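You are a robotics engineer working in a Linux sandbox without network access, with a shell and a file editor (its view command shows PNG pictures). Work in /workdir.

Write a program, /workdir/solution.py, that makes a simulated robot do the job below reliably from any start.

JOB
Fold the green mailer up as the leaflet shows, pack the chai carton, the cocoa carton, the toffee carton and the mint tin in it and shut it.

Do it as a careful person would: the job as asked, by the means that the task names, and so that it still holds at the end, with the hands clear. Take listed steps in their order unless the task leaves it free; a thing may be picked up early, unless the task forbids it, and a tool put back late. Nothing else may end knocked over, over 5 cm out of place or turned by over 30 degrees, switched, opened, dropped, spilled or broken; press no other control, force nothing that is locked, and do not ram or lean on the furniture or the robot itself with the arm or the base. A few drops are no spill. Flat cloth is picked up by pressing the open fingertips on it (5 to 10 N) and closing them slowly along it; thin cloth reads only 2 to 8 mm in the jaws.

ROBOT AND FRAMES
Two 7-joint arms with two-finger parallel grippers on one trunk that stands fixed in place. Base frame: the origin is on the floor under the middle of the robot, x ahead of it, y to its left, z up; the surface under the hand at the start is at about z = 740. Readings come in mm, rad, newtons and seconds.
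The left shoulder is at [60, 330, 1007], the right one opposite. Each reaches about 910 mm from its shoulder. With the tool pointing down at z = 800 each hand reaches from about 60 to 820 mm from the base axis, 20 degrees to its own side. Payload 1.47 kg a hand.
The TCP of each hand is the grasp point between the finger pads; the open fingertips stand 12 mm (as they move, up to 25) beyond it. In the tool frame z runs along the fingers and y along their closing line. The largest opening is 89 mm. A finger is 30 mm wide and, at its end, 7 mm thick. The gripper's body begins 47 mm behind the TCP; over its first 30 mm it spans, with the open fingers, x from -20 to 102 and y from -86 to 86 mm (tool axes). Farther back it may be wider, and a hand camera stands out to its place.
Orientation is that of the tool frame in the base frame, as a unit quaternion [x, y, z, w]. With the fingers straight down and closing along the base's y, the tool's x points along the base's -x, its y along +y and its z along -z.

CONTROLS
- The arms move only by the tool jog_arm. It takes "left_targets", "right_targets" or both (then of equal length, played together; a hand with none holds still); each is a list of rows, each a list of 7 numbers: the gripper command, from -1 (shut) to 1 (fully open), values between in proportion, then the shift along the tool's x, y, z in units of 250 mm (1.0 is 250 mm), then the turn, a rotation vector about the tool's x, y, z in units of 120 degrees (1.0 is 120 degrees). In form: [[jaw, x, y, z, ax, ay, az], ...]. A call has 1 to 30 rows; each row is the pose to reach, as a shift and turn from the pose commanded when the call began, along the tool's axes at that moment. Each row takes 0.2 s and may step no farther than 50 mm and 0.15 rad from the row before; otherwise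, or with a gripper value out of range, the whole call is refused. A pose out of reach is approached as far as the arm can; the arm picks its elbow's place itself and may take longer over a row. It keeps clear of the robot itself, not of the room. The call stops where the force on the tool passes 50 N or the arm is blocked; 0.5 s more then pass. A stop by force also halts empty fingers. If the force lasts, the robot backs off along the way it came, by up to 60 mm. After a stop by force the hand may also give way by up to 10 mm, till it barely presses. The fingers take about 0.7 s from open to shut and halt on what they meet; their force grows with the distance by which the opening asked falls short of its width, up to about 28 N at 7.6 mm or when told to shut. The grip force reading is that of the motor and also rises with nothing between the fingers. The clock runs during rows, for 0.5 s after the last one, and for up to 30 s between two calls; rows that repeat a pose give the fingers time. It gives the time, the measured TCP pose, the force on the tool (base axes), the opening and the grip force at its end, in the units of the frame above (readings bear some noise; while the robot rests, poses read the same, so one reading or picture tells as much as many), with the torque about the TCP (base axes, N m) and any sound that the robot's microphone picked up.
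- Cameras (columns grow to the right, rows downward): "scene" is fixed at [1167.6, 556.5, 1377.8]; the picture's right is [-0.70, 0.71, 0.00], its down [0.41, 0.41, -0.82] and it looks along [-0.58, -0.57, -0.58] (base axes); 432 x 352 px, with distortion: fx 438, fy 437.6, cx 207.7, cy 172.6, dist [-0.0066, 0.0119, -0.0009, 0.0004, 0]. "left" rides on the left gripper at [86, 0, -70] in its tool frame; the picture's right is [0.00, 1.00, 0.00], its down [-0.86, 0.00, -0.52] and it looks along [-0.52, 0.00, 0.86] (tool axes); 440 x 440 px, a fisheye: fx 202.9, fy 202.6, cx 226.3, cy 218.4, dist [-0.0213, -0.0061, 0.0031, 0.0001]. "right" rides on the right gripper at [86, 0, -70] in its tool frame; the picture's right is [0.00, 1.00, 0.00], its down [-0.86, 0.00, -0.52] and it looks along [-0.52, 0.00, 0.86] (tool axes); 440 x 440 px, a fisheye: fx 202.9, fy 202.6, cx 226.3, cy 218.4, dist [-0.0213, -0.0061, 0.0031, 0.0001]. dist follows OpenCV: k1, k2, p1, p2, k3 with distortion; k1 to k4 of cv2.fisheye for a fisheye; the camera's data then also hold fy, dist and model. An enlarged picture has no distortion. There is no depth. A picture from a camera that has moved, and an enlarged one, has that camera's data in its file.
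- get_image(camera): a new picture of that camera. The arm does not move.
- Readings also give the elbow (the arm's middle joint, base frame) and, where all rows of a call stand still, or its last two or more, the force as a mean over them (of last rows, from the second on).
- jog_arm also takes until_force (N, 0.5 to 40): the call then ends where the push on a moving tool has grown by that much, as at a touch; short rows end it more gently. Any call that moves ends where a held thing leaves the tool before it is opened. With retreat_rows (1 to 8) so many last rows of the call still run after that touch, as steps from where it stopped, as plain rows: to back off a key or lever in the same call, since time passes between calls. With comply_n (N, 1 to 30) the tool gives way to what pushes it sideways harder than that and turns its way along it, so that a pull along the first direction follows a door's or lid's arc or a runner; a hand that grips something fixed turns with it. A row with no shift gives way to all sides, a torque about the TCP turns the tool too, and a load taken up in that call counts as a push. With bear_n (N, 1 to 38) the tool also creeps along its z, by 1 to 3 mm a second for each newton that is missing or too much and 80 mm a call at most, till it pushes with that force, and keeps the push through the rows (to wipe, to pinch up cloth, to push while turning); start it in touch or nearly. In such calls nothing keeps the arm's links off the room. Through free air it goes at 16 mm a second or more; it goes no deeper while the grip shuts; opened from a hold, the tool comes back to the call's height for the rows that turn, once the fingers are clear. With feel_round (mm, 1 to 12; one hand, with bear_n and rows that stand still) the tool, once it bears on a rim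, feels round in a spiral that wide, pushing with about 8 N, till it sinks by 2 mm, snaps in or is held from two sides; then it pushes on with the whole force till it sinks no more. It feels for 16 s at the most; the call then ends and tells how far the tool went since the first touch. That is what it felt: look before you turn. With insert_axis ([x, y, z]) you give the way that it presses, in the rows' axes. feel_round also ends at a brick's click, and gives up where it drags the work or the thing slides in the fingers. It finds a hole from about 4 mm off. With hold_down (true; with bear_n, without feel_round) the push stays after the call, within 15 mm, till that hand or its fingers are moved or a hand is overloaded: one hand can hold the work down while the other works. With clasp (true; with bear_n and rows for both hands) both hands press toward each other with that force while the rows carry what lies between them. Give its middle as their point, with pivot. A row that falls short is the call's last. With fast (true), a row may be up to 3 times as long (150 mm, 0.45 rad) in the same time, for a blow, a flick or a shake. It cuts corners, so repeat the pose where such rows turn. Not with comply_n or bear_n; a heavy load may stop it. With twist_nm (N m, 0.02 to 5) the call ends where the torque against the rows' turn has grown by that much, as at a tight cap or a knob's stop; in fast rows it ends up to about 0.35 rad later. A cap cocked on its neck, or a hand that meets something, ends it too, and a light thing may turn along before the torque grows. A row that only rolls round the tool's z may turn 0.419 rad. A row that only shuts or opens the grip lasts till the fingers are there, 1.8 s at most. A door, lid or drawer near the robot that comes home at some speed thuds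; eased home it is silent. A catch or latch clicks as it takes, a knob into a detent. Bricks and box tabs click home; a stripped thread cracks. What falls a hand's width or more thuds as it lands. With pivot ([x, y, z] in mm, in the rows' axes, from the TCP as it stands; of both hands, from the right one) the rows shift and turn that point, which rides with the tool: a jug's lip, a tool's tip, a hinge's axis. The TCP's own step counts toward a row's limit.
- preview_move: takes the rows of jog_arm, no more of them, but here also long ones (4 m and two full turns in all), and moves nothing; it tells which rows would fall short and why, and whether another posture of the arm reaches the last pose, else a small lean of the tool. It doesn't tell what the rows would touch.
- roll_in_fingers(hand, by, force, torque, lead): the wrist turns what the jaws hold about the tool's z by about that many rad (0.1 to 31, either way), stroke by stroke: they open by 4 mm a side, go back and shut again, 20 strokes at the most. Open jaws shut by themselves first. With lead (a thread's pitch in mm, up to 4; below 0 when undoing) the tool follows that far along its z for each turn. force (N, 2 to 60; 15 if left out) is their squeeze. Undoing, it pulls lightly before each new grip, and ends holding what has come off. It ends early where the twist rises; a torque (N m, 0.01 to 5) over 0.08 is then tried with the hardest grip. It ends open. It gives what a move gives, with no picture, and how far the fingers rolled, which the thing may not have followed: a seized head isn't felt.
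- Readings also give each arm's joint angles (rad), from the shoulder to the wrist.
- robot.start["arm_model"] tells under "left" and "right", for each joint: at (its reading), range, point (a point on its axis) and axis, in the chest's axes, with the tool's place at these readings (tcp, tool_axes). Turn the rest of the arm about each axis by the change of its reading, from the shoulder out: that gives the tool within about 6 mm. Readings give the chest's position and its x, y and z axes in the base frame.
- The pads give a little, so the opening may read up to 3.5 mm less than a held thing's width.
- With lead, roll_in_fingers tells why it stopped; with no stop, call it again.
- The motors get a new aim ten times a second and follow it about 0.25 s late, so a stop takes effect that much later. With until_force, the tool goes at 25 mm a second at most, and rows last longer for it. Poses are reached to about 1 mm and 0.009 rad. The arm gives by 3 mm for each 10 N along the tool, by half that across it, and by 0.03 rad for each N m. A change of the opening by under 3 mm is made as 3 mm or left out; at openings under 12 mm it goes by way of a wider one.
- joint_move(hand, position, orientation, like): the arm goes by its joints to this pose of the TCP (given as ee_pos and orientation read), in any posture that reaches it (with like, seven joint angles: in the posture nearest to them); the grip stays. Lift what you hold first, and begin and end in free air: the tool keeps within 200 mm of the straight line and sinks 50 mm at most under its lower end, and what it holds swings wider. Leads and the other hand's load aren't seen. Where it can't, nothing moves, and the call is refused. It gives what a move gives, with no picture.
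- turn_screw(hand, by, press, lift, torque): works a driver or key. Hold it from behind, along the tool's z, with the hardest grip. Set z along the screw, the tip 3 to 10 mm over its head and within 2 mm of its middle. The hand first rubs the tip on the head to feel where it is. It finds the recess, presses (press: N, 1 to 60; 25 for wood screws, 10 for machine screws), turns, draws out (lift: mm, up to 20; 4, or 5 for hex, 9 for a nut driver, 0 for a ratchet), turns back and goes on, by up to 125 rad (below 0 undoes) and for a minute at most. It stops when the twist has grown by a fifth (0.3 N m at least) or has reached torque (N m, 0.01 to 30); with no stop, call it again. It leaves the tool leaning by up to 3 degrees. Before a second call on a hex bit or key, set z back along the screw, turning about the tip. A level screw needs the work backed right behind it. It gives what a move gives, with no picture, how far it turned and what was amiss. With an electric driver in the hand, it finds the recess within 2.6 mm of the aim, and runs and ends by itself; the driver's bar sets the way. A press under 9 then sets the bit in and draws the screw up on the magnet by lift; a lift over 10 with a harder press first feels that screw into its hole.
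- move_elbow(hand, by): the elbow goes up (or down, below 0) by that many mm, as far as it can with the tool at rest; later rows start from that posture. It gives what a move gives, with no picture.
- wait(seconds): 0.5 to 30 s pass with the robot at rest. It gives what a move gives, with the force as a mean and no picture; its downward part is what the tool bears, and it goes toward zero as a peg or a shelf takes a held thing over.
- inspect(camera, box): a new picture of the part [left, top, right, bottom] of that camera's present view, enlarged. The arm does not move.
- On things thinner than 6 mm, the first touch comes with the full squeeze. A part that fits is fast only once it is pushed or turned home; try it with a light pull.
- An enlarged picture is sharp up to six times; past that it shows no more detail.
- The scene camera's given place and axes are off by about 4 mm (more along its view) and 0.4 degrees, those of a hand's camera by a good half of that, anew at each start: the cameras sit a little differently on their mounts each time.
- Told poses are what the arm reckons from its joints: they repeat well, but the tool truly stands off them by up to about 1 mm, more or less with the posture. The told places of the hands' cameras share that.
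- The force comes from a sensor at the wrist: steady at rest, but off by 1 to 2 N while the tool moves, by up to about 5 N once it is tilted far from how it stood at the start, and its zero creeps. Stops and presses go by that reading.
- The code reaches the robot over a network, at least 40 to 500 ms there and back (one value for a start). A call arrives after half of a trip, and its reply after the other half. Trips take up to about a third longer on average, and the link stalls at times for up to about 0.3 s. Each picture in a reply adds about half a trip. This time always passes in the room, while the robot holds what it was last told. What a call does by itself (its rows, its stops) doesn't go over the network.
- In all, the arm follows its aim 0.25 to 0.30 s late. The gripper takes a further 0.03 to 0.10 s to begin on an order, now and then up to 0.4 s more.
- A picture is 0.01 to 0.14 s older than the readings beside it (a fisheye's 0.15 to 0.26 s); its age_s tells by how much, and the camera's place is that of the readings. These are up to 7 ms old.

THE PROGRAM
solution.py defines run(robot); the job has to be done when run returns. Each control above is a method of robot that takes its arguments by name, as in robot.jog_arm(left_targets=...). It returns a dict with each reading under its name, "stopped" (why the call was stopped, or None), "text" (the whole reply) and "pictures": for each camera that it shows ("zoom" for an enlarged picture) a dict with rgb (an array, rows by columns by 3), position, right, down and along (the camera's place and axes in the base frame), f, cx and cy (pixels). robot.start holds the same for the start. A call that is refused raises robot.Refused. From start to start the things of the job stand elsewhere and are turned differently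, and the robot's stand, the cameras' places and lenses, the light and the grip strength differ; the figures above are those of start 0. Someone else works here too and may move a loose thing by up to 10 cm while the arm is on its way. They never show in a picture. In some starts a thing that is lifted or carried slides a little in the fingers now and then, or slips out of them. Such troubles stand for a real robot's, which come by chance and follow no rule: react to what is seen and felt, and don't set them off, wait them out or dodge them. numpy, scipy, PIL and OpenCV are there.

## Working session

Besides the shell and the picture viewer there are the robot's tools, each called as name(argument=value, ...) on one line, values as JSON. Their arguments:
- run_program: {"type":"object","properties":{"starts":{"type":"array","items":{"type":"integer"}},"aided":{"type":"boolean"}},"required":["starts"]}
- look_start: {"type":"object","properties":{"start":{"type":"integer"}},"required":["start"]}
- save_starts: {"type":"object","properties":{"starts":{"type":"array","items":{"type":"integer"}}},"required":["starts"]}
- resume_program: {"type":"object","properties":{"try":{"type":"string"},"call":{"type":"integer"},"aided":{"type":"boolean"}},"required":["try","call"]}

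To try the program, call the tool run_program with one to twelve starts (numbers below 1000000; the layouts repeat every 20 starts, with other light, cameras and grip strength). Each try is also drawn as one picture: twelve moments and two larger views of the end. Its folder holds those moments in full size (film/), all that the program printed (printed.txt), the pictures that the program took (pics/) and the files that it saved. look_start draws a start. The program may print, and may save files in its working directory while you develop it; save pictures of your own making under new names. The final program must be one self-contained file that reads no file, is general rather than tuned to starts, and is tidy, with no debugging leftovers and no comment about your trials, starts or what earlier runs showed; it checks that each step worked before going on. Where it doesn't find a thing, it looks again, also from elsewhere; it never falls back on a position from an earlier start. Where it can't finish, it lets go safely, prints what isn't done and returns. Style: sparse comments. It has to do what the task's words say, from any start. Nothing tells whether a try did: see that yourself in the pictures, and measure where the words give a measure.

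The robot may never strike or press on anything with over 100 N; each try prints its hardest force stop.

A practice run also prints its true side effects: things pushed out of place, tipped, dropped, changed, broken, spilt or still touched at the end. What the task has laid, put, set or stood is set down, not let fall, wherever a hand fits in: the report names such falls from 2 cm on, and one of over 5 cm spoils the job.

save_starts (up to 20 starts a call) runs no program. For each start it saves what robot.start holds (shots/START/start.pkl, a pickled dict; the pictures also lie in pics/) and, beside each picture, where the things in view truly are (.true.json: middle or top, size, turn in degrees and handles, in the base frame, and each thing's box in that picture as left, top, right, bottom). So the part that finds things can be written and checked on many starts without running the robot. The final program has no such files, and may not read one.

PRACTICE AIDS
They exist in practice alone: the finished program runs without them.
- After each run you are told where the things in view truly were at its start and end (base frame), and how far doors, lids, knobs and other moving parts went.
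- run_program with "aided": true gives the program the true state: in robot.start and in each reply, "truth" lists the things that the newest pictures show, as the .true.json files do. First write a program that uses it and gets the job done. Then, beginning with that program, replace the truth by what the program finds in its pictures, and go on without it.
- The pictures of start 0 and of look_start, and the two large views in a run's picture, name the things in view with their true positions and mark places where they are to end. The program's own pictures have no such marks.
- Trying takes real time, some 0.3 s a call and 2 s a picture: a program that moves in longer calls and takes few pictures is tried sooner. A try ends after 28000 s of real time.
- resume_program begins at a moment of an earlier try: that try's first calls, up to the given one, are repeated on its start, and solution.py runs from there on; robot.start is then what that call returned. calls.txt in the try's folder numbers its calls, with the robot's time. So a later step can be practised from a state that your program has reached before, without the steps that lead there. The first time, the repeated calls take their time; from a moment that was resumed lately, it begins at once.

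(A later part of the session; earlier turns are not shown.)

run_program(starts=[319,336,311,401,402,404,406,415], aided=true)

```text
start 319: the program ran to its end; ended at 697 s after 442 calls; force stops 0; side effects: none; picture: runs/041_start319/film.png
truly, at the start (base frame, mm): green mailer middle [504.0, 48.0, 741.0], turned 147.0 degrees; chai carton middle [766.0, 135.0, 751.0], turned -157.0 degrees; green mailer inside top [502.0, 44.0, 743.0], turned 147.0 degrees; cocoa carton middle [679.0, 159.0, 750.0], turned -88.0 degrees; toffee carton middle [785.0, -103.0, 750.0], turned 154.0 degrees; mint tin middle [814.0, 41.0, 749.0], turned -12.0 degrees; green mailer lid middle [418.0, -87.0, 741.0], turned to -0.0 degrees (shut 90.0, open 0.0); leaflet middle [528.0, -313.0, 873.0], turned -176.0 degrees; green mailer left lid wing middle [501.0, -140.0, 741.0], turned to 0.0 degrees (shut 90.0, open 0.0); green mailer tuck flap middle [378.0, -150.0, 741.0], turned to -0.0 degrees (shut 90.0, open 0.0); green mailer back wall middle [461.0, -20.0, 741.0], turned to -0.0 degrees (shut 90.0, open 0.0); green mailer left back ear middle [552.0, -77.0, 741.0], turned to 0.0 degrees (shut 90.0, open 0.0); green mailer right lid wing middle [335.0, -34.0, 741.0], turned to 0.0 degrees (shut 90.0, open 0.0); green mailer right front ear middle [456.0, 172.0, 741.0], turned to -0.0 degrees (shut 90.0, open 0.0); green mailer right inner wall middle [351.0, 145.0, 741.0], turned to -0.0 degrees (shut 90.0, open 0.0); green mailer right wall top middle [378.0, 128.0, 741.0], turned to -0.0 degrees (shut 90.0, open 0.0)
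truly, at the end (base frame, mm): green mailer middle [473.0, 117.0, 741.0], turned 90.0 degrees; green mailer right wall top middle [473.0, 202.0, 799.0], turned to 92.3 degrees (shut 90.0, open 0.0); leaflet middle [528.0, -313.0, 873.0], turned -176.0 degrees; green mailer right front ear middle [502.0, 202.0, 769.0], turned to 89.4 degrees (shut 90.0, open 0.0); green mailer right outer wall middle [473.0, 205.0, 771.0], turned to 89.5 degrees (shut 90.0, open 0.0); green mailer right lid wing middle [472.0, 192.0, 777.0], turned to 93.5 degrees (shut 90.0, open 0.0); green mailer lid middle [472.0, 117.0, 798.0], turned to 90.4 degrees (shut 90.0, open 0.0); green mailer tuck flap middle [521.0, 117.0, 771.0], turned to 89.2 degrees (shut 90.0, open 0.0); green mailer front wall middle [524.0, 117.0, 770.0], turned to 89.2 degrees (shut 90.0, open 0.0); green mailer back wall middle [422.0, 117.0, 771.0], turned to 91.2 degrees (shut 90.0, open 0.0); green mailer left wall top middle [472.0, 31.0, 800.0], turned to 87.5 degrees (shut 90.0, open 0.0); green mailer left inner wall middle [472.0, 35.0, 772.0], turned to 91.7 degrees (shut 90.0, open 0.0); green mailer left outer wall middle [472.0, 28.0, 771.0], turned to 89.5 degrees (shut 90.0, open 0.0)
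truly, parts that move: green mailer lid turns from 90 (shut) to 0 (open) degrees: -0 at the start, -0.7 to 90.4 on the way, 90.4 at the end; green mailer left lid wing turns from 90 (shut) to 0 (open) degrees: 0 at the start, 0 to 163.2 on the way, 93.5 at the end; green mailer tuck flap turns from 90 (shut) to 0 (open) degrees: -0 at the start, -0.7 to 122.6 on the way, 89.2 at the end; green mailer back wall turns from 90 (shut) to 0 (open) degrees: -0 at the start, -0.1 to 136.2 on the way, 91.2 at the end; green mailer left back ear turns from 90 (shut) to 0 (open) degrees: 0 at the start, -1.3 to 157.8 on the way, 89.5 at the end; green mailer right lid wing turns from 90 (shut) to 0 (open) degrees: 0 at the start, 0 to 163.5 on the way, 93.5 at the end; green mailer right front ear turns from 90 (shut) to 0 (open) degrees: -0 at the start, -27.8 to 162.5 on the way, 89.4 at the end; green mailer right inner wall turns from 90 (shut) to 0 (open) degrees: -0 at the start, -1.1 to 108.7 on the way, 87 at the end

start 336: the program ran to its end; ended at 831 s after 523 calls; force stops 0; side effects: none; picture: runs/041_start336/film.png
truly, at the start (base frame, mm): green mailer middle [623.0, 38.0, 741.0], turned 101.0 degrees; chai carton middle [850.0, 76.0, 751.0], turned 135.0 degrees; green mailer inside top [619.0, 37.0, 743.0], turned 101.0 degrees; cocoa carton middle [792.0, -52.0, 750.0], turned -126.0 degrees; toffee carton middle [923.0, 232.0, 750.0], turned -65.0 degrees; mint tin middle [860.0, -184.0, 749.0], turned 154.0 degrees; green mailer right lid wing middle [447.0, 103.0, 741.0], turned to 0.0 degrees (shut 90.0, open 0.0); leaflet middle [588.0, -276.0, 873.0], turned 177.0 degrees; green mailer right back ear middle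 [524.0, 128.0, 741.0], turned to 0.0 degrees (shut 90.0, open 0.0); green mailer lid middle [466.0, 7.0, 741.0], turned to -0.0 degrees (shut 90.0, open 0.0); green mailer right wall top middle [594.0, 185.0, 741.0], turned to -0.0 degrees (shut 90.0, open 0.0); green mailer right inner wall middle [588.0, 216.0, 741.0], turned to -0.0 degrees (shut 90.0, open 0.0); green mailer right outer wall middle [600.0, 153.0, 741.0], turned to -0.0 degrees (shut 90.0, open 0.0); green mailer tuck flap middle [392.0, -7.0, 741.0], turned to -0.0 degrees (shut 90.0, open 0.0); green mailer back wall middle [543.0, 22.0, 741.0], turned to -0.0 degrees (shut 90.0, open 0.0); green mailer left lid wing middle [485.0, -89.0, 741.0], turned to 0.0 degrees (shut 90.0, open 0.0)
truly, at the end (base frame, mm): green mailer middle [472.0, 134.0, 741.0], turned 91.0 degrees; leaflet middle [588.0, -276.0, 873.0], turned 177.0 degrees; green mailer right wall top middle [470.0, 219.0, 799.0], turned to 91.1 degrees (shut 90.0, open 0.0); green mailer right front ear middle [499.0, 220.0, 769.0], turned to 89.4 degrees (shut 90.0, open 0.0); green mailer right outer wall middle [470.0, 223.0, 771.0], turned to 89.5 degrees (shut 90.0, open 0.0); green mailer right lid wing middle [469.0, 210.0, 777.0], turned to 94.3 degrees (shut 90.0, open 0.0); green mailer lid middle [471.0, 134.0, 798.0], turned to 90.7 degrees (shut 90.0, open 0.0); green mailer front wall middle [524.0, 136.0, 770.0], turned to 89.2 degrees (shut 90.0, open 0.0); green mailer tuck flap middle [521.0, 135.0, 771.0], turned to 88.8 degrees (shut 90.0, open 0.0); green mailer back wall middle [421.0, 133.0, 771.0], turned to 91.1 degrees (shut 90.0, open 0.0); green mailer left wall top middle [474.0, 49.0, 800.0], turned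 to 87.1 degrees (shut 90.0, open 0.0); green mailer left lid wing middle [473.0, 59.0, 777.0], turned to 95.1 degrees (shut 90.0, open 0.0); green mailer left inner wall middle [474.0, 53.0, 772.0], turned to 92.2 degrees (shut 90.0, open 0.0)
truly, parts that move: green mailer right lid wing turns from 90 (shut) to 0 (open) degrees: 0 at the start, 0 to 164.7 on the way, 94.3 at the end; green mailer right back ear turns from 90 (shut) to 0 (open) degrees: 0 at the start, -1.1 to 161.6 on the way, 89.5 at the end; green mailer lid turns from 90 (shut) to 0 (open) degrees: -0 at the start, -0.8 to 90.8 on the way, 90.7 at the end; green mailer right wall top turns from 90 (shut) to 0 (open) degrees: -0 at the start, -1.2 to 98.9 on the way, 91.1 at the end; green mailer right inner wall turns from 90 (shut) to 0 (open) degrees: -0 at the start, -0.8 to 109.1 on the way, 88.2 at the end; green mailer right outer wall turns from 90 (shut) to 0 (open) degrees: -0 at the start, -4 to 90.5 on the way, 89.5 at the end; green mailer tuck flap turns from 90 (shut) to 0 (open) degrees: -0 at the start, -0.6 to 121.9 on the way, 88.8 at the end; green mailer back wall turns from 90 (shut) to 0 (open) degrees: -0 at the start, -0.4 to 136.6 on the way, 91.1 at the end

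start 311: the program ran to its end; ended at 889 s after 455 calls; force stops 0; side effects: none; picture: runs/041_start311/film.png
truly, at the start (base frame, mm): green mailer middle [519.0, 27.0, 741.0], turned -176.0 degrees; chai carton middle [895.0, 85.0, 751.0], turned -79.0 degrees; green mailer inside top [519.0, 23.0, 743.0], turned -176.0 degrees; cocoa carton middle [817.0, 12.0, 750.0], turned 172.0 degrees; toffee carton middle [723.0, -213.0, 750.0], turned -119.0 degrees; mint tin middle [707.0, -91.0, 749.0], turned -19.0 degrees; leaflet middle [582.0, -430.0, 873.0], turned 179.0 degrees; green mailer tuck flap middle [536.0, -207.0, 741.0], turned to -0.0 degrees (shut 90.0, open 0.0); green mailer right lid wing middle [433.0, -140.0, 741.0], turned to 0.0 degrees (shut 90.0, open 0.0); green mailer lid middle [530.0, -132.0, 741.0], turned to -0.0 degrees (shut 90.0, open 0.0); green mailer left lid wing middle [628.0, -126.0, 741.0], turned to 0.0 degrees (shut 90.0, open 0.0); green mailer right back ear middle [417.0, -60.0, 741.0], turned to 0.0 degrees (shut 90.0, open 0.0); green mailer back wall middle [525.0, -54.0, 741.0], turned to -0.0 degrees (shut 90.0, open 0.0); green mailer right front ear middle [406.0, 98.0, 741.0], turned to -0.0 degrees (shut 90.0, open 0.0); green mailer front wall middle [513.0, 107.0, 741.0], turned to 0.0 degrees (shut 90.0, open 0.0); green mailer left back ear middle [632.0, -45.0, 741.0], turned to 0.0 degrees (shut 90.0, open 0.0)
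truly, at the end (base frame, mm): green mailer middle [489.0, 14.0, 741.0], turned 90.0 degrees; green mailer right wall top middle [489.0, 99.0, 800.0], turned to 88.0 degrees (shut 90.0, open 0.0); leaflet middle [582.0, -430.0, 873.0], turned 179.0 degrees; green mailer right front ear middle [518.0, 99.0, 769.0], turned to 89.4 degrees (shut 90.0, open 0.0); green mailer right outer wall middle [489.0, 102.0, 771.0], turned to 89.5 degrees (shut 90.0, open 0.0); green mailer right lid wing middle [488.0, 89.0, 777.0], turned to 93.8 degrees (shut 90.0, open 0.0); green mailer lid middle [488.0, 14.0, 798.0], turned to 90.4 degrees (shut 90.0, open 0.0); green mailer tuck flap middle [537.0, 13.0, 771.0], turned to 89.2 degrees (shut 90.0, open 0.0); green mailer front wall middle [540.0, 13.0, 770.0], turned to 89.3 degrees (shut 90.0, open 0.0); green mailer back wall middle [438.0, 14.0, 771.0], turned to 91.0 degrees (shut 90.0, open 0.0); green mailer left wall top middle [488.0, -71.0, 800.0], turned to 90.1 degrees (shut 90.0, open 0.0); green mailer left lid wing middle [487.0, -62.0, 777.0], turned to 94.6 degrees (shut 90.0, open 0.0); green mailer left inner wall middle [488.0, -68.0, 771.0], turned to 89.2 degrees (shut 90.0, open 0.0); green mailer left outer wall middle [488.0, -75.0, 771.0], turned to 89.5 degrees (shut 90.0, open 0.0)
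truly, parts that move: green mailer tuck flap turns from 90 (shut) to 0 (open) degrees: -0 at the start, -0.5 to 123 on the way, 89.2 at the end; green mailer right lid wing turns from 90 (shut) to 0 (open) degrees: 0 at the start, 0 to 162.3 on the way, 93.8 at the end; green mailer lid turns from 90 (shut) to 0 (open) degrees: -0 at the start, -0.5 to 90.5 on the way, 90.4 at the end; green mailer left lid wing turns from 90 (shut) to 0 (open) degrees: 0 at the start, 0 to 162.9 on the way, 94.6 at the end; green mailer right back ear turns from 90 (shut) to 0 (open) degrees: 0 at the start, -0.5 to 156.5 on the way, 89.4 at the end; green mailer back wall turns from 90 (shut) to 0 (open) degrees: -0 at the start, -0 to 136.2 on the way, 91 at the end; green mailer right front ear turns from 90 (shut) to 0 (open) degrees: -0 at the start, -28.7 to 160.2 on the way, 89.4 at the end; green mailer front wall turns from 90 (shut) to 0 (open) degrees: 0 at the start, 0 to 148.8 on the way, 89.3 at the end

start 401: the program ran to its end; ended at 649 s after 429 calls; force stops 0; side effects: none; picture: runs/041_start401/film.png
truly, at the start (base frame, mm): green mailer middle [497.0, 28.0, 741.0], turned 155.0 degrees; chai carton middle [798.0, 111.0, 751.0], turned -144.0 degrees; green mailer inside top [495.0, 24.0, 743.0], turned 155.0 degrees; cocoa carton middle [688.0, 152.0, 750.0], turned 146.0 degrees; toffee carton middle [766.0, -128.0, 750.0], turned 83.0 degrees; mint tin middle [798.0, 31.0, 749.0], turned 78.0 degrees; green mailer tuck flap middle [396.0, -184.0, 741.0], turned to -0.0 degrees (shut 90.0, open 0.0); green mailer lid middle [428.0, -116.0, 741.0], turned to -0.0 degrees (shut 90.0, open 0.0); green mailer left lid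 wing middle [517.0, -158.0, 741.0], turned to 0.0 degrees (shut 90.0, open 0.0); leaflet middle [554.0, -332.0, 873.0], turned -175.0 degrees; green mailer back wall middle [462.0, -45.0, 741.0], turned to -0.0 degrees (shut 90.0, open 0.0); green mailer right lid wing middle [340.0, -74.0, 741.0], turned to 0.0 degrees (shut 90.0, open 0.0); green mailer left back ear middle [560.0, -90.0, 741.0], turned to 0.0 degrees (shut 90.0, open 0.0); green mailer right front ear middle [434.0, 146.0, 741.0], turned to -0.0 degrees (shut 90.0, open 0.0); green mailer right back ear middle [366.0, 3.0, 741.0], turned to 0.0 degrees (shut 90.0, open 0.0); green mailer front wall middle [531.0, 100.0, 741.0], turned to 0.0 degrees (shut 90.0, open 0.0)
truly, at the end (base frame, mm): green mailer middle [471.0, 114.0, 741.0], turned 90.0 degrees; green mailer right wall top middle [472.0, 199.0, 799.0], turned to 90.9 degrees (shut 90.0, open 0.0); leaflet middle [554.0, -332.0, 873.0], turned -175.0 degrees; green mailer right front ear middle [501.0, 199.0, 769.0], turned to 89.4 degrees (shut 90.0, open 0.0); green mailer right outer wall middle [472.0, 203.0, 771.0], turned to 89.5 degrees (shut 90.0, open 0.0); green mailer right lid wing middle [471.0, 190.0, 777.0], turned to 92.3 degrees (shut 90.0, open 0.0); green mailer lid middle [471.0, 114.0, 798.0], turned to 90.5 degrees (shut 90.0, open 0.0); green mailer tuck flap middle [520.0, 114.0, 771.0], turned to 89.1 degrees (shut 90.0, open 0.0); green mailer front wall middle [523.0, 114.0, 770.0], turned to 89.2 degrees (shut 90.0, open 0.0); green mailer back wall middle [420.0, 114.0, 771.0], turned to 91.2 degrees (shut 90.0, open 0.0); green mailer left wall top middle [471.0, 29.0, 800.0], turned to 87.7 degrees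 (shut 90.0, open 0.0); green mailer left inner wall middle [471.0, 33.0, 772.0], turned to 91.6 degrees (shut 90.0, open 0.0); green mailer left outer wall middle [471.0, 25.0, 771.0], turned to 89.5 degrees (shut 90.0, open 0.0)
truly, parts that move: green mailer tuck flap turns from 90 (shut) to 0 (open) degrees: -0 at the start, -0 to 123.8 on the way, 89.1 at the end; green mailer lid turns from 90 (shut) to 0 (open) degrees: -0 at the start, -1 to 90.5 on the way, 90.5 at the end; green mailer left lid wing turns from 90 (shut) to 0 (open) degrees: 0 at the start, 0 to 161.9 on the way, 92.6 at the end; green mailer back wall turns from 90 (shut) to 0 (open) degrees: -0 at the start, -0.1 to 136.4 on the way, 91.2 at the end; green mailer right lid wing turns from 90 (shut) to 0 (open) degrees: 0 at the start, 0 to 161.4 on the way, 92.3 at the end; green mailer left back ear turns from 90 (shut) to 0 (open) degrees: 0 at the start, -1.4 to 155.9 on the way, 89.5 at the end; green mailer right front ear turns from 90 (shut) to 0 (open) degrees: -0 at the start, -27.9 to 160.7 on the way, 89.4 at the end; green mailer right back ear turns from 90 (shut) to 0 (open) degrees: 0 at the start, -0.9 to 156.3 on the way, 89.4 at the end

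start 402: the program ran to its end; ended at 725 s after 425 calls; force stops 0; side effects: none; picture: runs/041_start402/film.png
truly, at the start (base frame, mm): green mailer middle [559.0, -13.0, 741.0], turned 175.0 degrees; chai carton middle [789.0, 96.0, 751.0], turned 172.0 degrees; green mailer inside top [558.0, -17.0, 743.0], turned 175.0 degrees; cocoa carton middle [823.0, -92.0, 750.0], turned 50.0 degrees; toffee carton middle [806.0, -215.0, 750.0], turned -107.0 degrees; mint tin middle [719.0, -179.0, 749.0], turned 124.0 degrees; green mailer right front ear middle [459.0, 75.0, 741.0], turned to -0.0 degrees (shut 90.0, open 0.0); green mailer right outer wall middle [442.0, -3.0, 741.0], turned to -0.0 degrees (shut 90.0, open 0.0); green mailer right wall top middle [409.0, 0.0, 741.0], turned to -0.0 degrees (shut 90.0, open 0.0); green mailer front wall middle [566.0, 67.0, 741.0], turned to 0.0 degrees (shut 90.0, open 0.0); green mailer right inner wall middle [378.0, 3.0, 741.0], turned to -0.0 degrees (shut 90.0, open 0.0); green mailer right lid wing middle [447.0, -164.0, 741.0], turned to 0.0 degrees (shut 90.0, open 0.0); green mailer right back ear middle [445.0, -83.0, 741.0], turned to 0.0 degrees (shut 90.0, open 0.0); green mailer left front ear middle [673.0, 56.0, 741.0], turned to -0.0 degrees (shut 90.0, open 0.0); green mailer lid middle [545.0, -172.0, 741.0], turned to -0.0 degrees (shut 90.0, open 0.0); green mailer tuck flap middle [538.0, -247.0, 741.0], turned to -0.0 degrees (shut 90.0, open 0.0)
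truly, at the end (base frame, mm): green mailer middle [487.0, 17.0, 741.0], turned 89.0 degrees; green mailer right wall top middle [488.0, 102.0, 800.0], turned to 89.7 degrees (shut 90.0, open 0.0); leaflet middle [565.0, -434.0, 873.0], turned 178.0 degrees; green mailer right front ear middle [517.0, 101.0, 769.0], turned to 89.4 degrees (shut 90.0, open 0.0); green mailer right outer wall middle [488.0, 105.0, 771.0], turned to 89.5 degrees (shut 90.0, open 0.0); green mailer right lid wing middle [487.0, 92.0, 777.0], turned to 93.4 degrees (shut 90.0, open 0.0); green mailer lid middle [487.0, 17.0, 798.0], turned to 90.6 degrees (shut 90.0, open 0.0); green mailer tuck flap middle [536.0, 16.0, 771.0], turned to 89.0 degrees (shut 90.0, open 0.0); green mailer front wall middle [539.0, 16.0, 770.0], turned to 89.2 degrees (shut 90.0, open 0.0); green mailer back wall middle [436.0, 17.0, 771.0], turned to 91.2 degrees (shut 90.0, open 0.0); green mailer left wall top middle [486.0, -69.0, 799.0], turned to 91.5 degrees (shut 90.0, open 0.0); green mailer left inner wall middle [486.0, -65.0, 771.0], turned to 87.7 degrees (shut 90.0, open 0.0); green mailer left outer wall middle [486.0, -72.0, 771.0], turned to 89.5 degrees (shut 90.0, open 0.0)
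truly, parts that move: green mailer right front ear turns from 90 (shut) to 0 (open) degrees: -0 at the start, -28.8 to 159.8 on the way, 89.4 at the end; green mailer right outer wall turns from 90 (shut) to 0 (open) degrees: -0 at the start, -3.9 to 90.5 on the way, 89.5 at the end; green mailer right wall top turns from 90 (shut) to 0 (open) degrees: -0 at the start, -1.2 to 99.1 on the way, 89.7 at the end; green mailer front wall turns from 90 (shut) to 0 (open) degrees: 0 at the start, 0 to 148.8 on the way, 89.2 at the end; green mailer right inner wall turns from 90 (shut) to 0 (open) degrees: -0 at the start, -0.9 to 109 on the way, 89.6 at the end; green mailer right lid wing turns from 90 (shut) to 0 (open) degrees: 0 at the start, 0 to 162.6 on the way, 93.4 at the end; green mailer right back ear turns from 90 (shut) to 0 (open) degrees: 0 at the start, -0.8 to 156.6 on the way, 89.4 at the end; green mailer left front ear turns from 90 (shut) to 0 (open) degrees: -0 at the start, -28.8 to 157.3 on the way, 89.4 at the end

start 404: the program ran to its end; ended at 847 s after 452 calls; force stops 0; side effects: none; picture: runs/041_start404/film.png
truly, at the start (base frame, mm): green mailer middle [506.0, 82.0, 741.0], turned 177.0 degrees; chai carton middle [814.0, 161.0, 751.0], turned 113.0 degrees; green mailer inside top [505.0, 78.0, 743.0], turned 177.0 degrees; cocoa carton middle [710.0, -47.0, 750.0], turned 23.0 degrees; toffee carton middle [791.0, -142.0, 750.0], turned 22.0 degrees; mint tin middle [798.0, 66.0, 749.0], turned 85.0 degrees; leaflet middle [541.0, -317.0, 873.0], turned -179.0 degrees; green mailer lid middle [498.0, -77.0, 741.0], turned to -0.0 degrees (shut 90.0, open 0.0); green mailer tuck flap middle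 [494.0, -152.0, 741.0], turned to -0.0 degrees (shut 90.0, open 0.0); green mailer right lid wing middle [400.0, -72.0, 741.0], turned to 0.0 degrees (shut 90.0, open 0.0); green mailer right front ear middle [402.0, 167.0, 741.0], turned to -0.0 degrees (shut 90.0, open 0.0); green mailer front wall middle [510.0, 162.0, 741.0], turned to 0.0 degrees (shut 90.0, open 0.0); green mailer back wall middle [502.0, 2.0, 741.0], turned to -0.0 degrees (shut 90.0, open 0.0); green mailer right back ear middle [394.0, 9.0, 741.0], turned to 0.0 degrees (shut 90.0, open 0.0); green mailer right outer wall middle [388.0, 88.0, 741.0], turned to -0.0 degrees (shut 90.0, open 0.0); green mailer right wall top middle [356.0, 90.0, 741.0], turned to -0.0 degrees (shut 90.0, open 0.0)
truly, at the end (base frame, mm): green mailer middle [475.0, 109.0, 741.0], turned 89.0 degrees; green mailer right wall top middle [476.0, 195.0, 799.0], turned to 90.6 degrees (shut 90.0, open 0.0); leaflet middle [541.0, -317.0, 873.0], turned -179.0 degrees; green mailer right front ear middle [505.0, 194.0, 769.0], turned to 89.4 degrees (shut 90.0, open 0.0); green mailer right outer wall middle [476.0, 198.0, 771.0], turned to 89.5 degrees (shut 90.0, open 0.0); green mailer right lid wing middle [474.0, 185.0, 776.0], turned to 94.9 degrees (shut 90.0, open 0.0); green mailer lid middle [474.0, 109.0, 798.0], turned to 91.1 degrees (shut 90.0, open 0.0); green mailer front wall middle [527.0, 109.0, 770.0], turned to 89.3 degrees (shut 90.0, open 0.0); green mailer tuck flap middle [524.0, 109.0, 770.0], turned to 88.4 degrees (shut 90.0, open 0.0); green mailer back wall middle [424.0, 110.0, 771.0], turned to 91.1 degrees (shut 90.0, open 0.0); green mailer left wall top middle [474.0, 24.0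, 800.0], turned to 87.8 degrees (shut 90.0, open 0.0); green mailer left inner wall middle [474.0, 28.0, 772.0], turned to 91.5 degrees (shut 90.0, open 0.0); green mailer left outer wall middle [474.0, 21.0, 771.0], turned to 89.5 degrees (shut 90.0, open 0.0)
truly, parts that move: green mailer lid turns from 90 (shut) to 0 (open) degrees: -0 at the start, -1.3 to 91.2 on the way, 91.1 at the end; green mailer tuck flap turns from 90 (shut) to 0 (open) degrees: -0 at the start, -0 to 122.2 on the way, 88.4 at the end; green mailer right lid wing turns from 90 (shut) to 0 (open) degrees: 0 at the start, 0 to 164.6 on the way, 94.9 at the end; green mailer right front ear turns from 90 (shut) to 0 (open) degrees: -0 at the start, -27.8 to 159.3 on the way, 89.4 at the end; green mailer front wall turns from 90 (shut) to 0 (open) degrees: 0 at the start, 0 to 148.2 on the way, 89.3 at the end; green mailer back wall turns from 90 (shut) to 0 (open) degrees: -0 at the start, -0.1 to 136.6 on the way, 91.1 at the end; green mailer right back ear turns from 90 (shut) to 0 (open) degrees: 0 at the start, -1.1 to 159.8 on the way, 89.5 at the end; green mailer right outer wall turns from 90 (shut) to 0 (open) degrees: -0 at the start, -3.9 to 90.5 on the way, 89.5 at the end

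start 406: the program ran to its end; ended at 767 s after 436 calls; force stops 0; side effects: none; picture: runs/041_start406/film.png
truly, at the start (base frame, mm): green mailer middle [487.0, 80.0, 741.0], turned 138.0 degrees; chai carton middle [740.0, 167.0, 751.0], turned 54.0 degrees; green mailer inside top [484.0, 77.0, 743.0], turned 138.0 degrees; cocoa carton middle [757.0, -4.0, 750.0], turned 4.0 degrees; toffee carton middle [649.0, -152.0, 750.0], turned -141.0 degrees; mint tin middle [730.0, -114.0, 749.0], turned 166.0 degrees; leaflet middle [546.0, -329.0, 873.0], turned -174.0 degrees; green mailer right front ear middle [461.0, 211.0, 741.0], turned to -0.0 degrees (shut 90.0, open 0.0); green mailer right outer wall middle [400.0, 159.0, 741.0], turned to -0.0 degrees (shut 90.0, open 0.0); green mailer right wall top middle [376.0, 181.0, 741.0], turned to -0.0 degrees (shut 90.0, open 0.0); green mailer right inner wall middle [353.0, 202.0, 741.0], turned to -0.0 degrees (shut 90.0, open 0.0); green mailer left lid wing middle [452.0, -104.0, 741.0], turned to 0.0 degrees (shut 90.0, open 0.0); green mailer front wall middle [541.0, 140.0, 741.0], turned to 0.0 degrees (shut 90.0, open 0.0); green mailer tuck flap middle [329.0, -93.0, 741.0], turned to -0.0 degrees (shut 90.0, open 0.0); green mailer lid middle [380.0, -38.0, 741.0], turned to -0.0 degrees (shut 90.0, open 0.0); green mailer left back ear middle [513.0, -50.0, 741.0], turned to 0.0 degrees (shut 90.0, open 0.0)
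truly, at the end (base frame, mm): green mailer middle [472.0, 112.0, 741.0], turned 89.0 degrees; green mailer right wall top middle [473.0, 197.0, 800.0], turned to 88.6 degrees (shut 90.0, open 0.0); leaflet middle [546.0, -329.0, 873.0], turned -174.0 degrees; green mailer right front ear middle [502.0, 197.0, 769.0], turned to 89.4 degrees (shut 90.0, open 0.0); green mailer right outer wall middle [473.0, 200.0, 771.0], turned to 89.5 degrees (shut 90.0, open 0.0); green mailer right lid wing middle [472.0, 187.0, 777.0], turned to 93.7 degrees (shut 90.0, open 0.0); green mailer lid middle [472.0, 112.0, 798.0], turned to 90.0 degrees (shut 90.0, open 0.0); green mailer tuck flap middle [521.0, 111.0, 772.0], turned to 89.6 degrees (shut 90.0, open 0.0); green mailer front wall middle [524.0, 111.0, 770.0], turned to 89.2 degrees (shut 90.0, open 0.0); green mailer back wall middle [421.0, 112.0, 771.0], turned to 91.2 degrees (shut 90.0, open 0.0); green mailer left wall top middle [471.0, 27.0, 800.0], turned to 88.0 degrees (shut 90.0, open 0.0); green mailer left lid wing middle [471.0, 36.0, 777.0], turned to 93.8 degrees (shut 90.0, open 0.0); green mailer left inner wall middle [471.0, 30.0, 772.0], turned to 91.3 degrees (shut 90.0, open 0.0); green mailer left outer wall middle [471.0, 23.0, 771.0], turned to 89.5 degrees (shut 90.0, open 0.0)
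truly, parts that move: green mailer right front ear turns from 90 (shut) to 0 (open) degrees: -0 at the start, -27.8 to 161.8 on the way, 89.4 at the end; green mailer right outer wall turns from 90 (shut) to 0 (open) degrees: -0 at the start, -4.1 to 90.5 on the way, 89.5 at the end; green mailer right wall top turns from 90 (shut) to 0 (open) degrees: -0 at the start, -1.2 to 99.1 on the way, 88.6 at the end; green mailer right inner wall turns from 90 (shut) to 0 (open) degrees: -0 at the start, -0.9 to 107.9 on the way, 90.6 at the end; green mailer left lid wing turns from 90 (shut) to 0 (open) degrees: 0 at the start, 0 to 162.8 on the way, 93.8 at the end; green mailer front wall turns from 90 (shut) to 0 (open) degrees: 0 at the start, -0.1 to 148.4 on the way, 89.2 at the end; green mailer tuck flap turns from 90 (shut) to 0 (open) degrees: -0 at the start, -0 to 123.1 on the way, 89.6 at the end; green mailer lid turns from 90 (shut) to 0 (open) degrees: -0 at the start, -1 to 90 on the way, 90 at the end

start 415: the program ran to its end; ended at 698 s after 464 calls; force stops 0; side effects: none; picture: runs/041_start415/film.png
truly, at the start (base frame, mm): green mailer middle [565.0, 4.0, 741.0], turned 41.0 degrees; chai carton middle [737.0, -76.0, 751.0], turned -86.0 degrees; green mailer inside top [562.0, 7.0, 743.0], turned 41.0 degrees; cocoa carton middle [814.0, -73.0, 750.0], turned 79.0 degrees; toffee carton middle [717.0, -267.0, 750.0], turned -94.0 degrees; mint tin middle [680.0, -164.0, 749.0], turned 36.0 degrees; green mailer lid middle [461.0, 124.0, 741.0], turned to -0.0 degrees (shut 90.0, open 0.0); green mailer tuck flap middle [411.0, 181.0, 741.0], turned to -0.0 degrees (shut 90.0, open 0.0); green mailer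 left lid wing middle [386.0, 60.0, 741.0], turned to 0.0 degrees (shut 90.0, open 0.0); green mailer back wall middle [512.0, 65.0, 741.0], turned to -0.0 degrees (shut 90.0, open 0.0); green mailer right lid wing middle [534.0, 189.0, 741.0], turned to -0.0 degrees (shut 90.0, open 0.0); leaflet middle [513.0, -429.0, 873.0], turned 176.0 degrees; green mailer left back ear middle [432.0, -7.0, 741.0], turned to 0.0 degrees (shut 90.0, open 0.0); green mailer right back ear middle [594.0, 134.0, 741.0], turned to 0.0 degrees (shut 90.0, open 0.0); green mailer left inner wall middle [428.0, -115.0, 741.0], turned to -0.0 degrees (shut 90.0, open 0.0); green mailer left outer wall middle [476.0, -73.0, 741.0], turned to -0.0 degrees (shut 90.0, open 0.0)
truly, at the end (base frame, mm): green mailer middle [485.0, 14.0, 741.0], turned 90.0 degrees; green mailer right wall top middle [486.0, 99.0, 800.0], turned to 89.2 degrees (shut 90.0, open 0.0); green mailer right front ear middle [515.0, 99.0, 769.0], turned to 89.4 degrees (shut 90.0, open 0.0); green mailer right outer wall middle [486.0, 103.0, 771.0], turned to 89.5 degrees (shut 90.0, open 0.0); leaflet middle [513.0, -429.0, 873.0], turned 176.0 degrees; green mailer right lid wing middle [485.0, 90.0, 777.0], turned to 93.1 degrees (shut 90.0, open 0.0); green mailer lid middle [485.0, 14.0, 798.0], turned to 91.0 degrees (shut 90.0, open 0.0); green mailer front wall middle [537.0, 14.0, 770.0], turned to 89.2 degrees (shut 90.0, open 0.0); green mailer tuck flap middle [534.0, 14.0, 770.0], turned to 88.6 degrees (shut 90.0, open 0.0); green mailer back wall middle [434.0, 14.0, 771.0], turned to 91.2 degrees (shut 90.0, open 0.0); green mailer left wall top middle [485.0, -71.0, 800.0], turned to 88.7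 degrees (shut 90.0, open 0.0); green mailer left lid wing middle [484.0, -62.0, 777.0], turned to 93.1 degrees (shut 90.0, open 0.0); green mailer left inner wall middle [485.0, -67.0, 771.0], turned to 90.5 degrees (shut 90.0, open 0.0); green mailer left outer wall middle [485.0, -74.0, 771.0], turned to 89.5 degrees (shut 90.0, open 0.0)
truly, parts that move: green mailer lid turns from 90 (shut) to 0 (open) degrees: -0 at the start, -0.7 to 91 on the way, 91 at the end; green mailer tuck flap turns from 90 (shut) to 0 (open) degrees: -0 at the start, -0 to 123.4 on the way, 88.6 at the end; green mailer left lid wing turns from 90 (shut) to 0 (open) degrees: 0 at the start, 0 to 162.8 on the way, 93.1 at the end; green mailer back wall turns from 90 (shut) to 0 (open) degrees: -0 at the start, -0.1 to 136.4 on the way, 91.2 at the end; green mailer right lid wing turns from 90 (shut) to 0 (open) degrees: -0 at the start, -0 to 163.2 on the way, 93.1 at the end; green mailer left back ear turns from 90 (shut) to 0 (open) degrees: 0 at the start, -1.4 to 153.6 on the way, 89.5 at the end; green mailer right back ear turns from 90 (shut) to 0 (open) degrees: 0 at the start, -0.9 to 157.3 on the way, 89.6 at the end; green mailer left inner wall turns from 90 (shut) to 0 (open) degrees: -0 at the start, -0 to 110.2 on the way, 90.5 at the end
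```

```bash
cd /workdir && cp -r src dev/src_041 && ls runs | tail -12 && wc -l src/*.py && cat lg.sh mk.sh
```

```text
040_start319
040_start328
040_start332
040_start333
041_start311
041_start319
041_start336
041_start401
041_start402
041_start404
041_start406
041_start415
  235 src/a_core.py
  323 src/b_eyes.py
  177 src/c_grips.py
  536 src/d_job.py
   18 src/e_run.py
 1289 total
#!/bin/bash
# lg.sh run pattern before after
grep -B${3:-5} -A${4:-0} -E "$2" runs/$1/log.txt | sed -E 's/ q[-0-9., ]*\|/ |/; s/ t[0-9]+ \|/ |/; s/ t0//g' | grep -vE '^#[0-9]+ \| *$' | cut -c1-${5:-150}
#!/bin/bash
# mk.sh experiment.py : sources + debug hooks + experiment -> solution.py
cd /workdir; cat src/*.py dev/dbg.py $1 > solution.py; python3 -m py_compile solution.py
```

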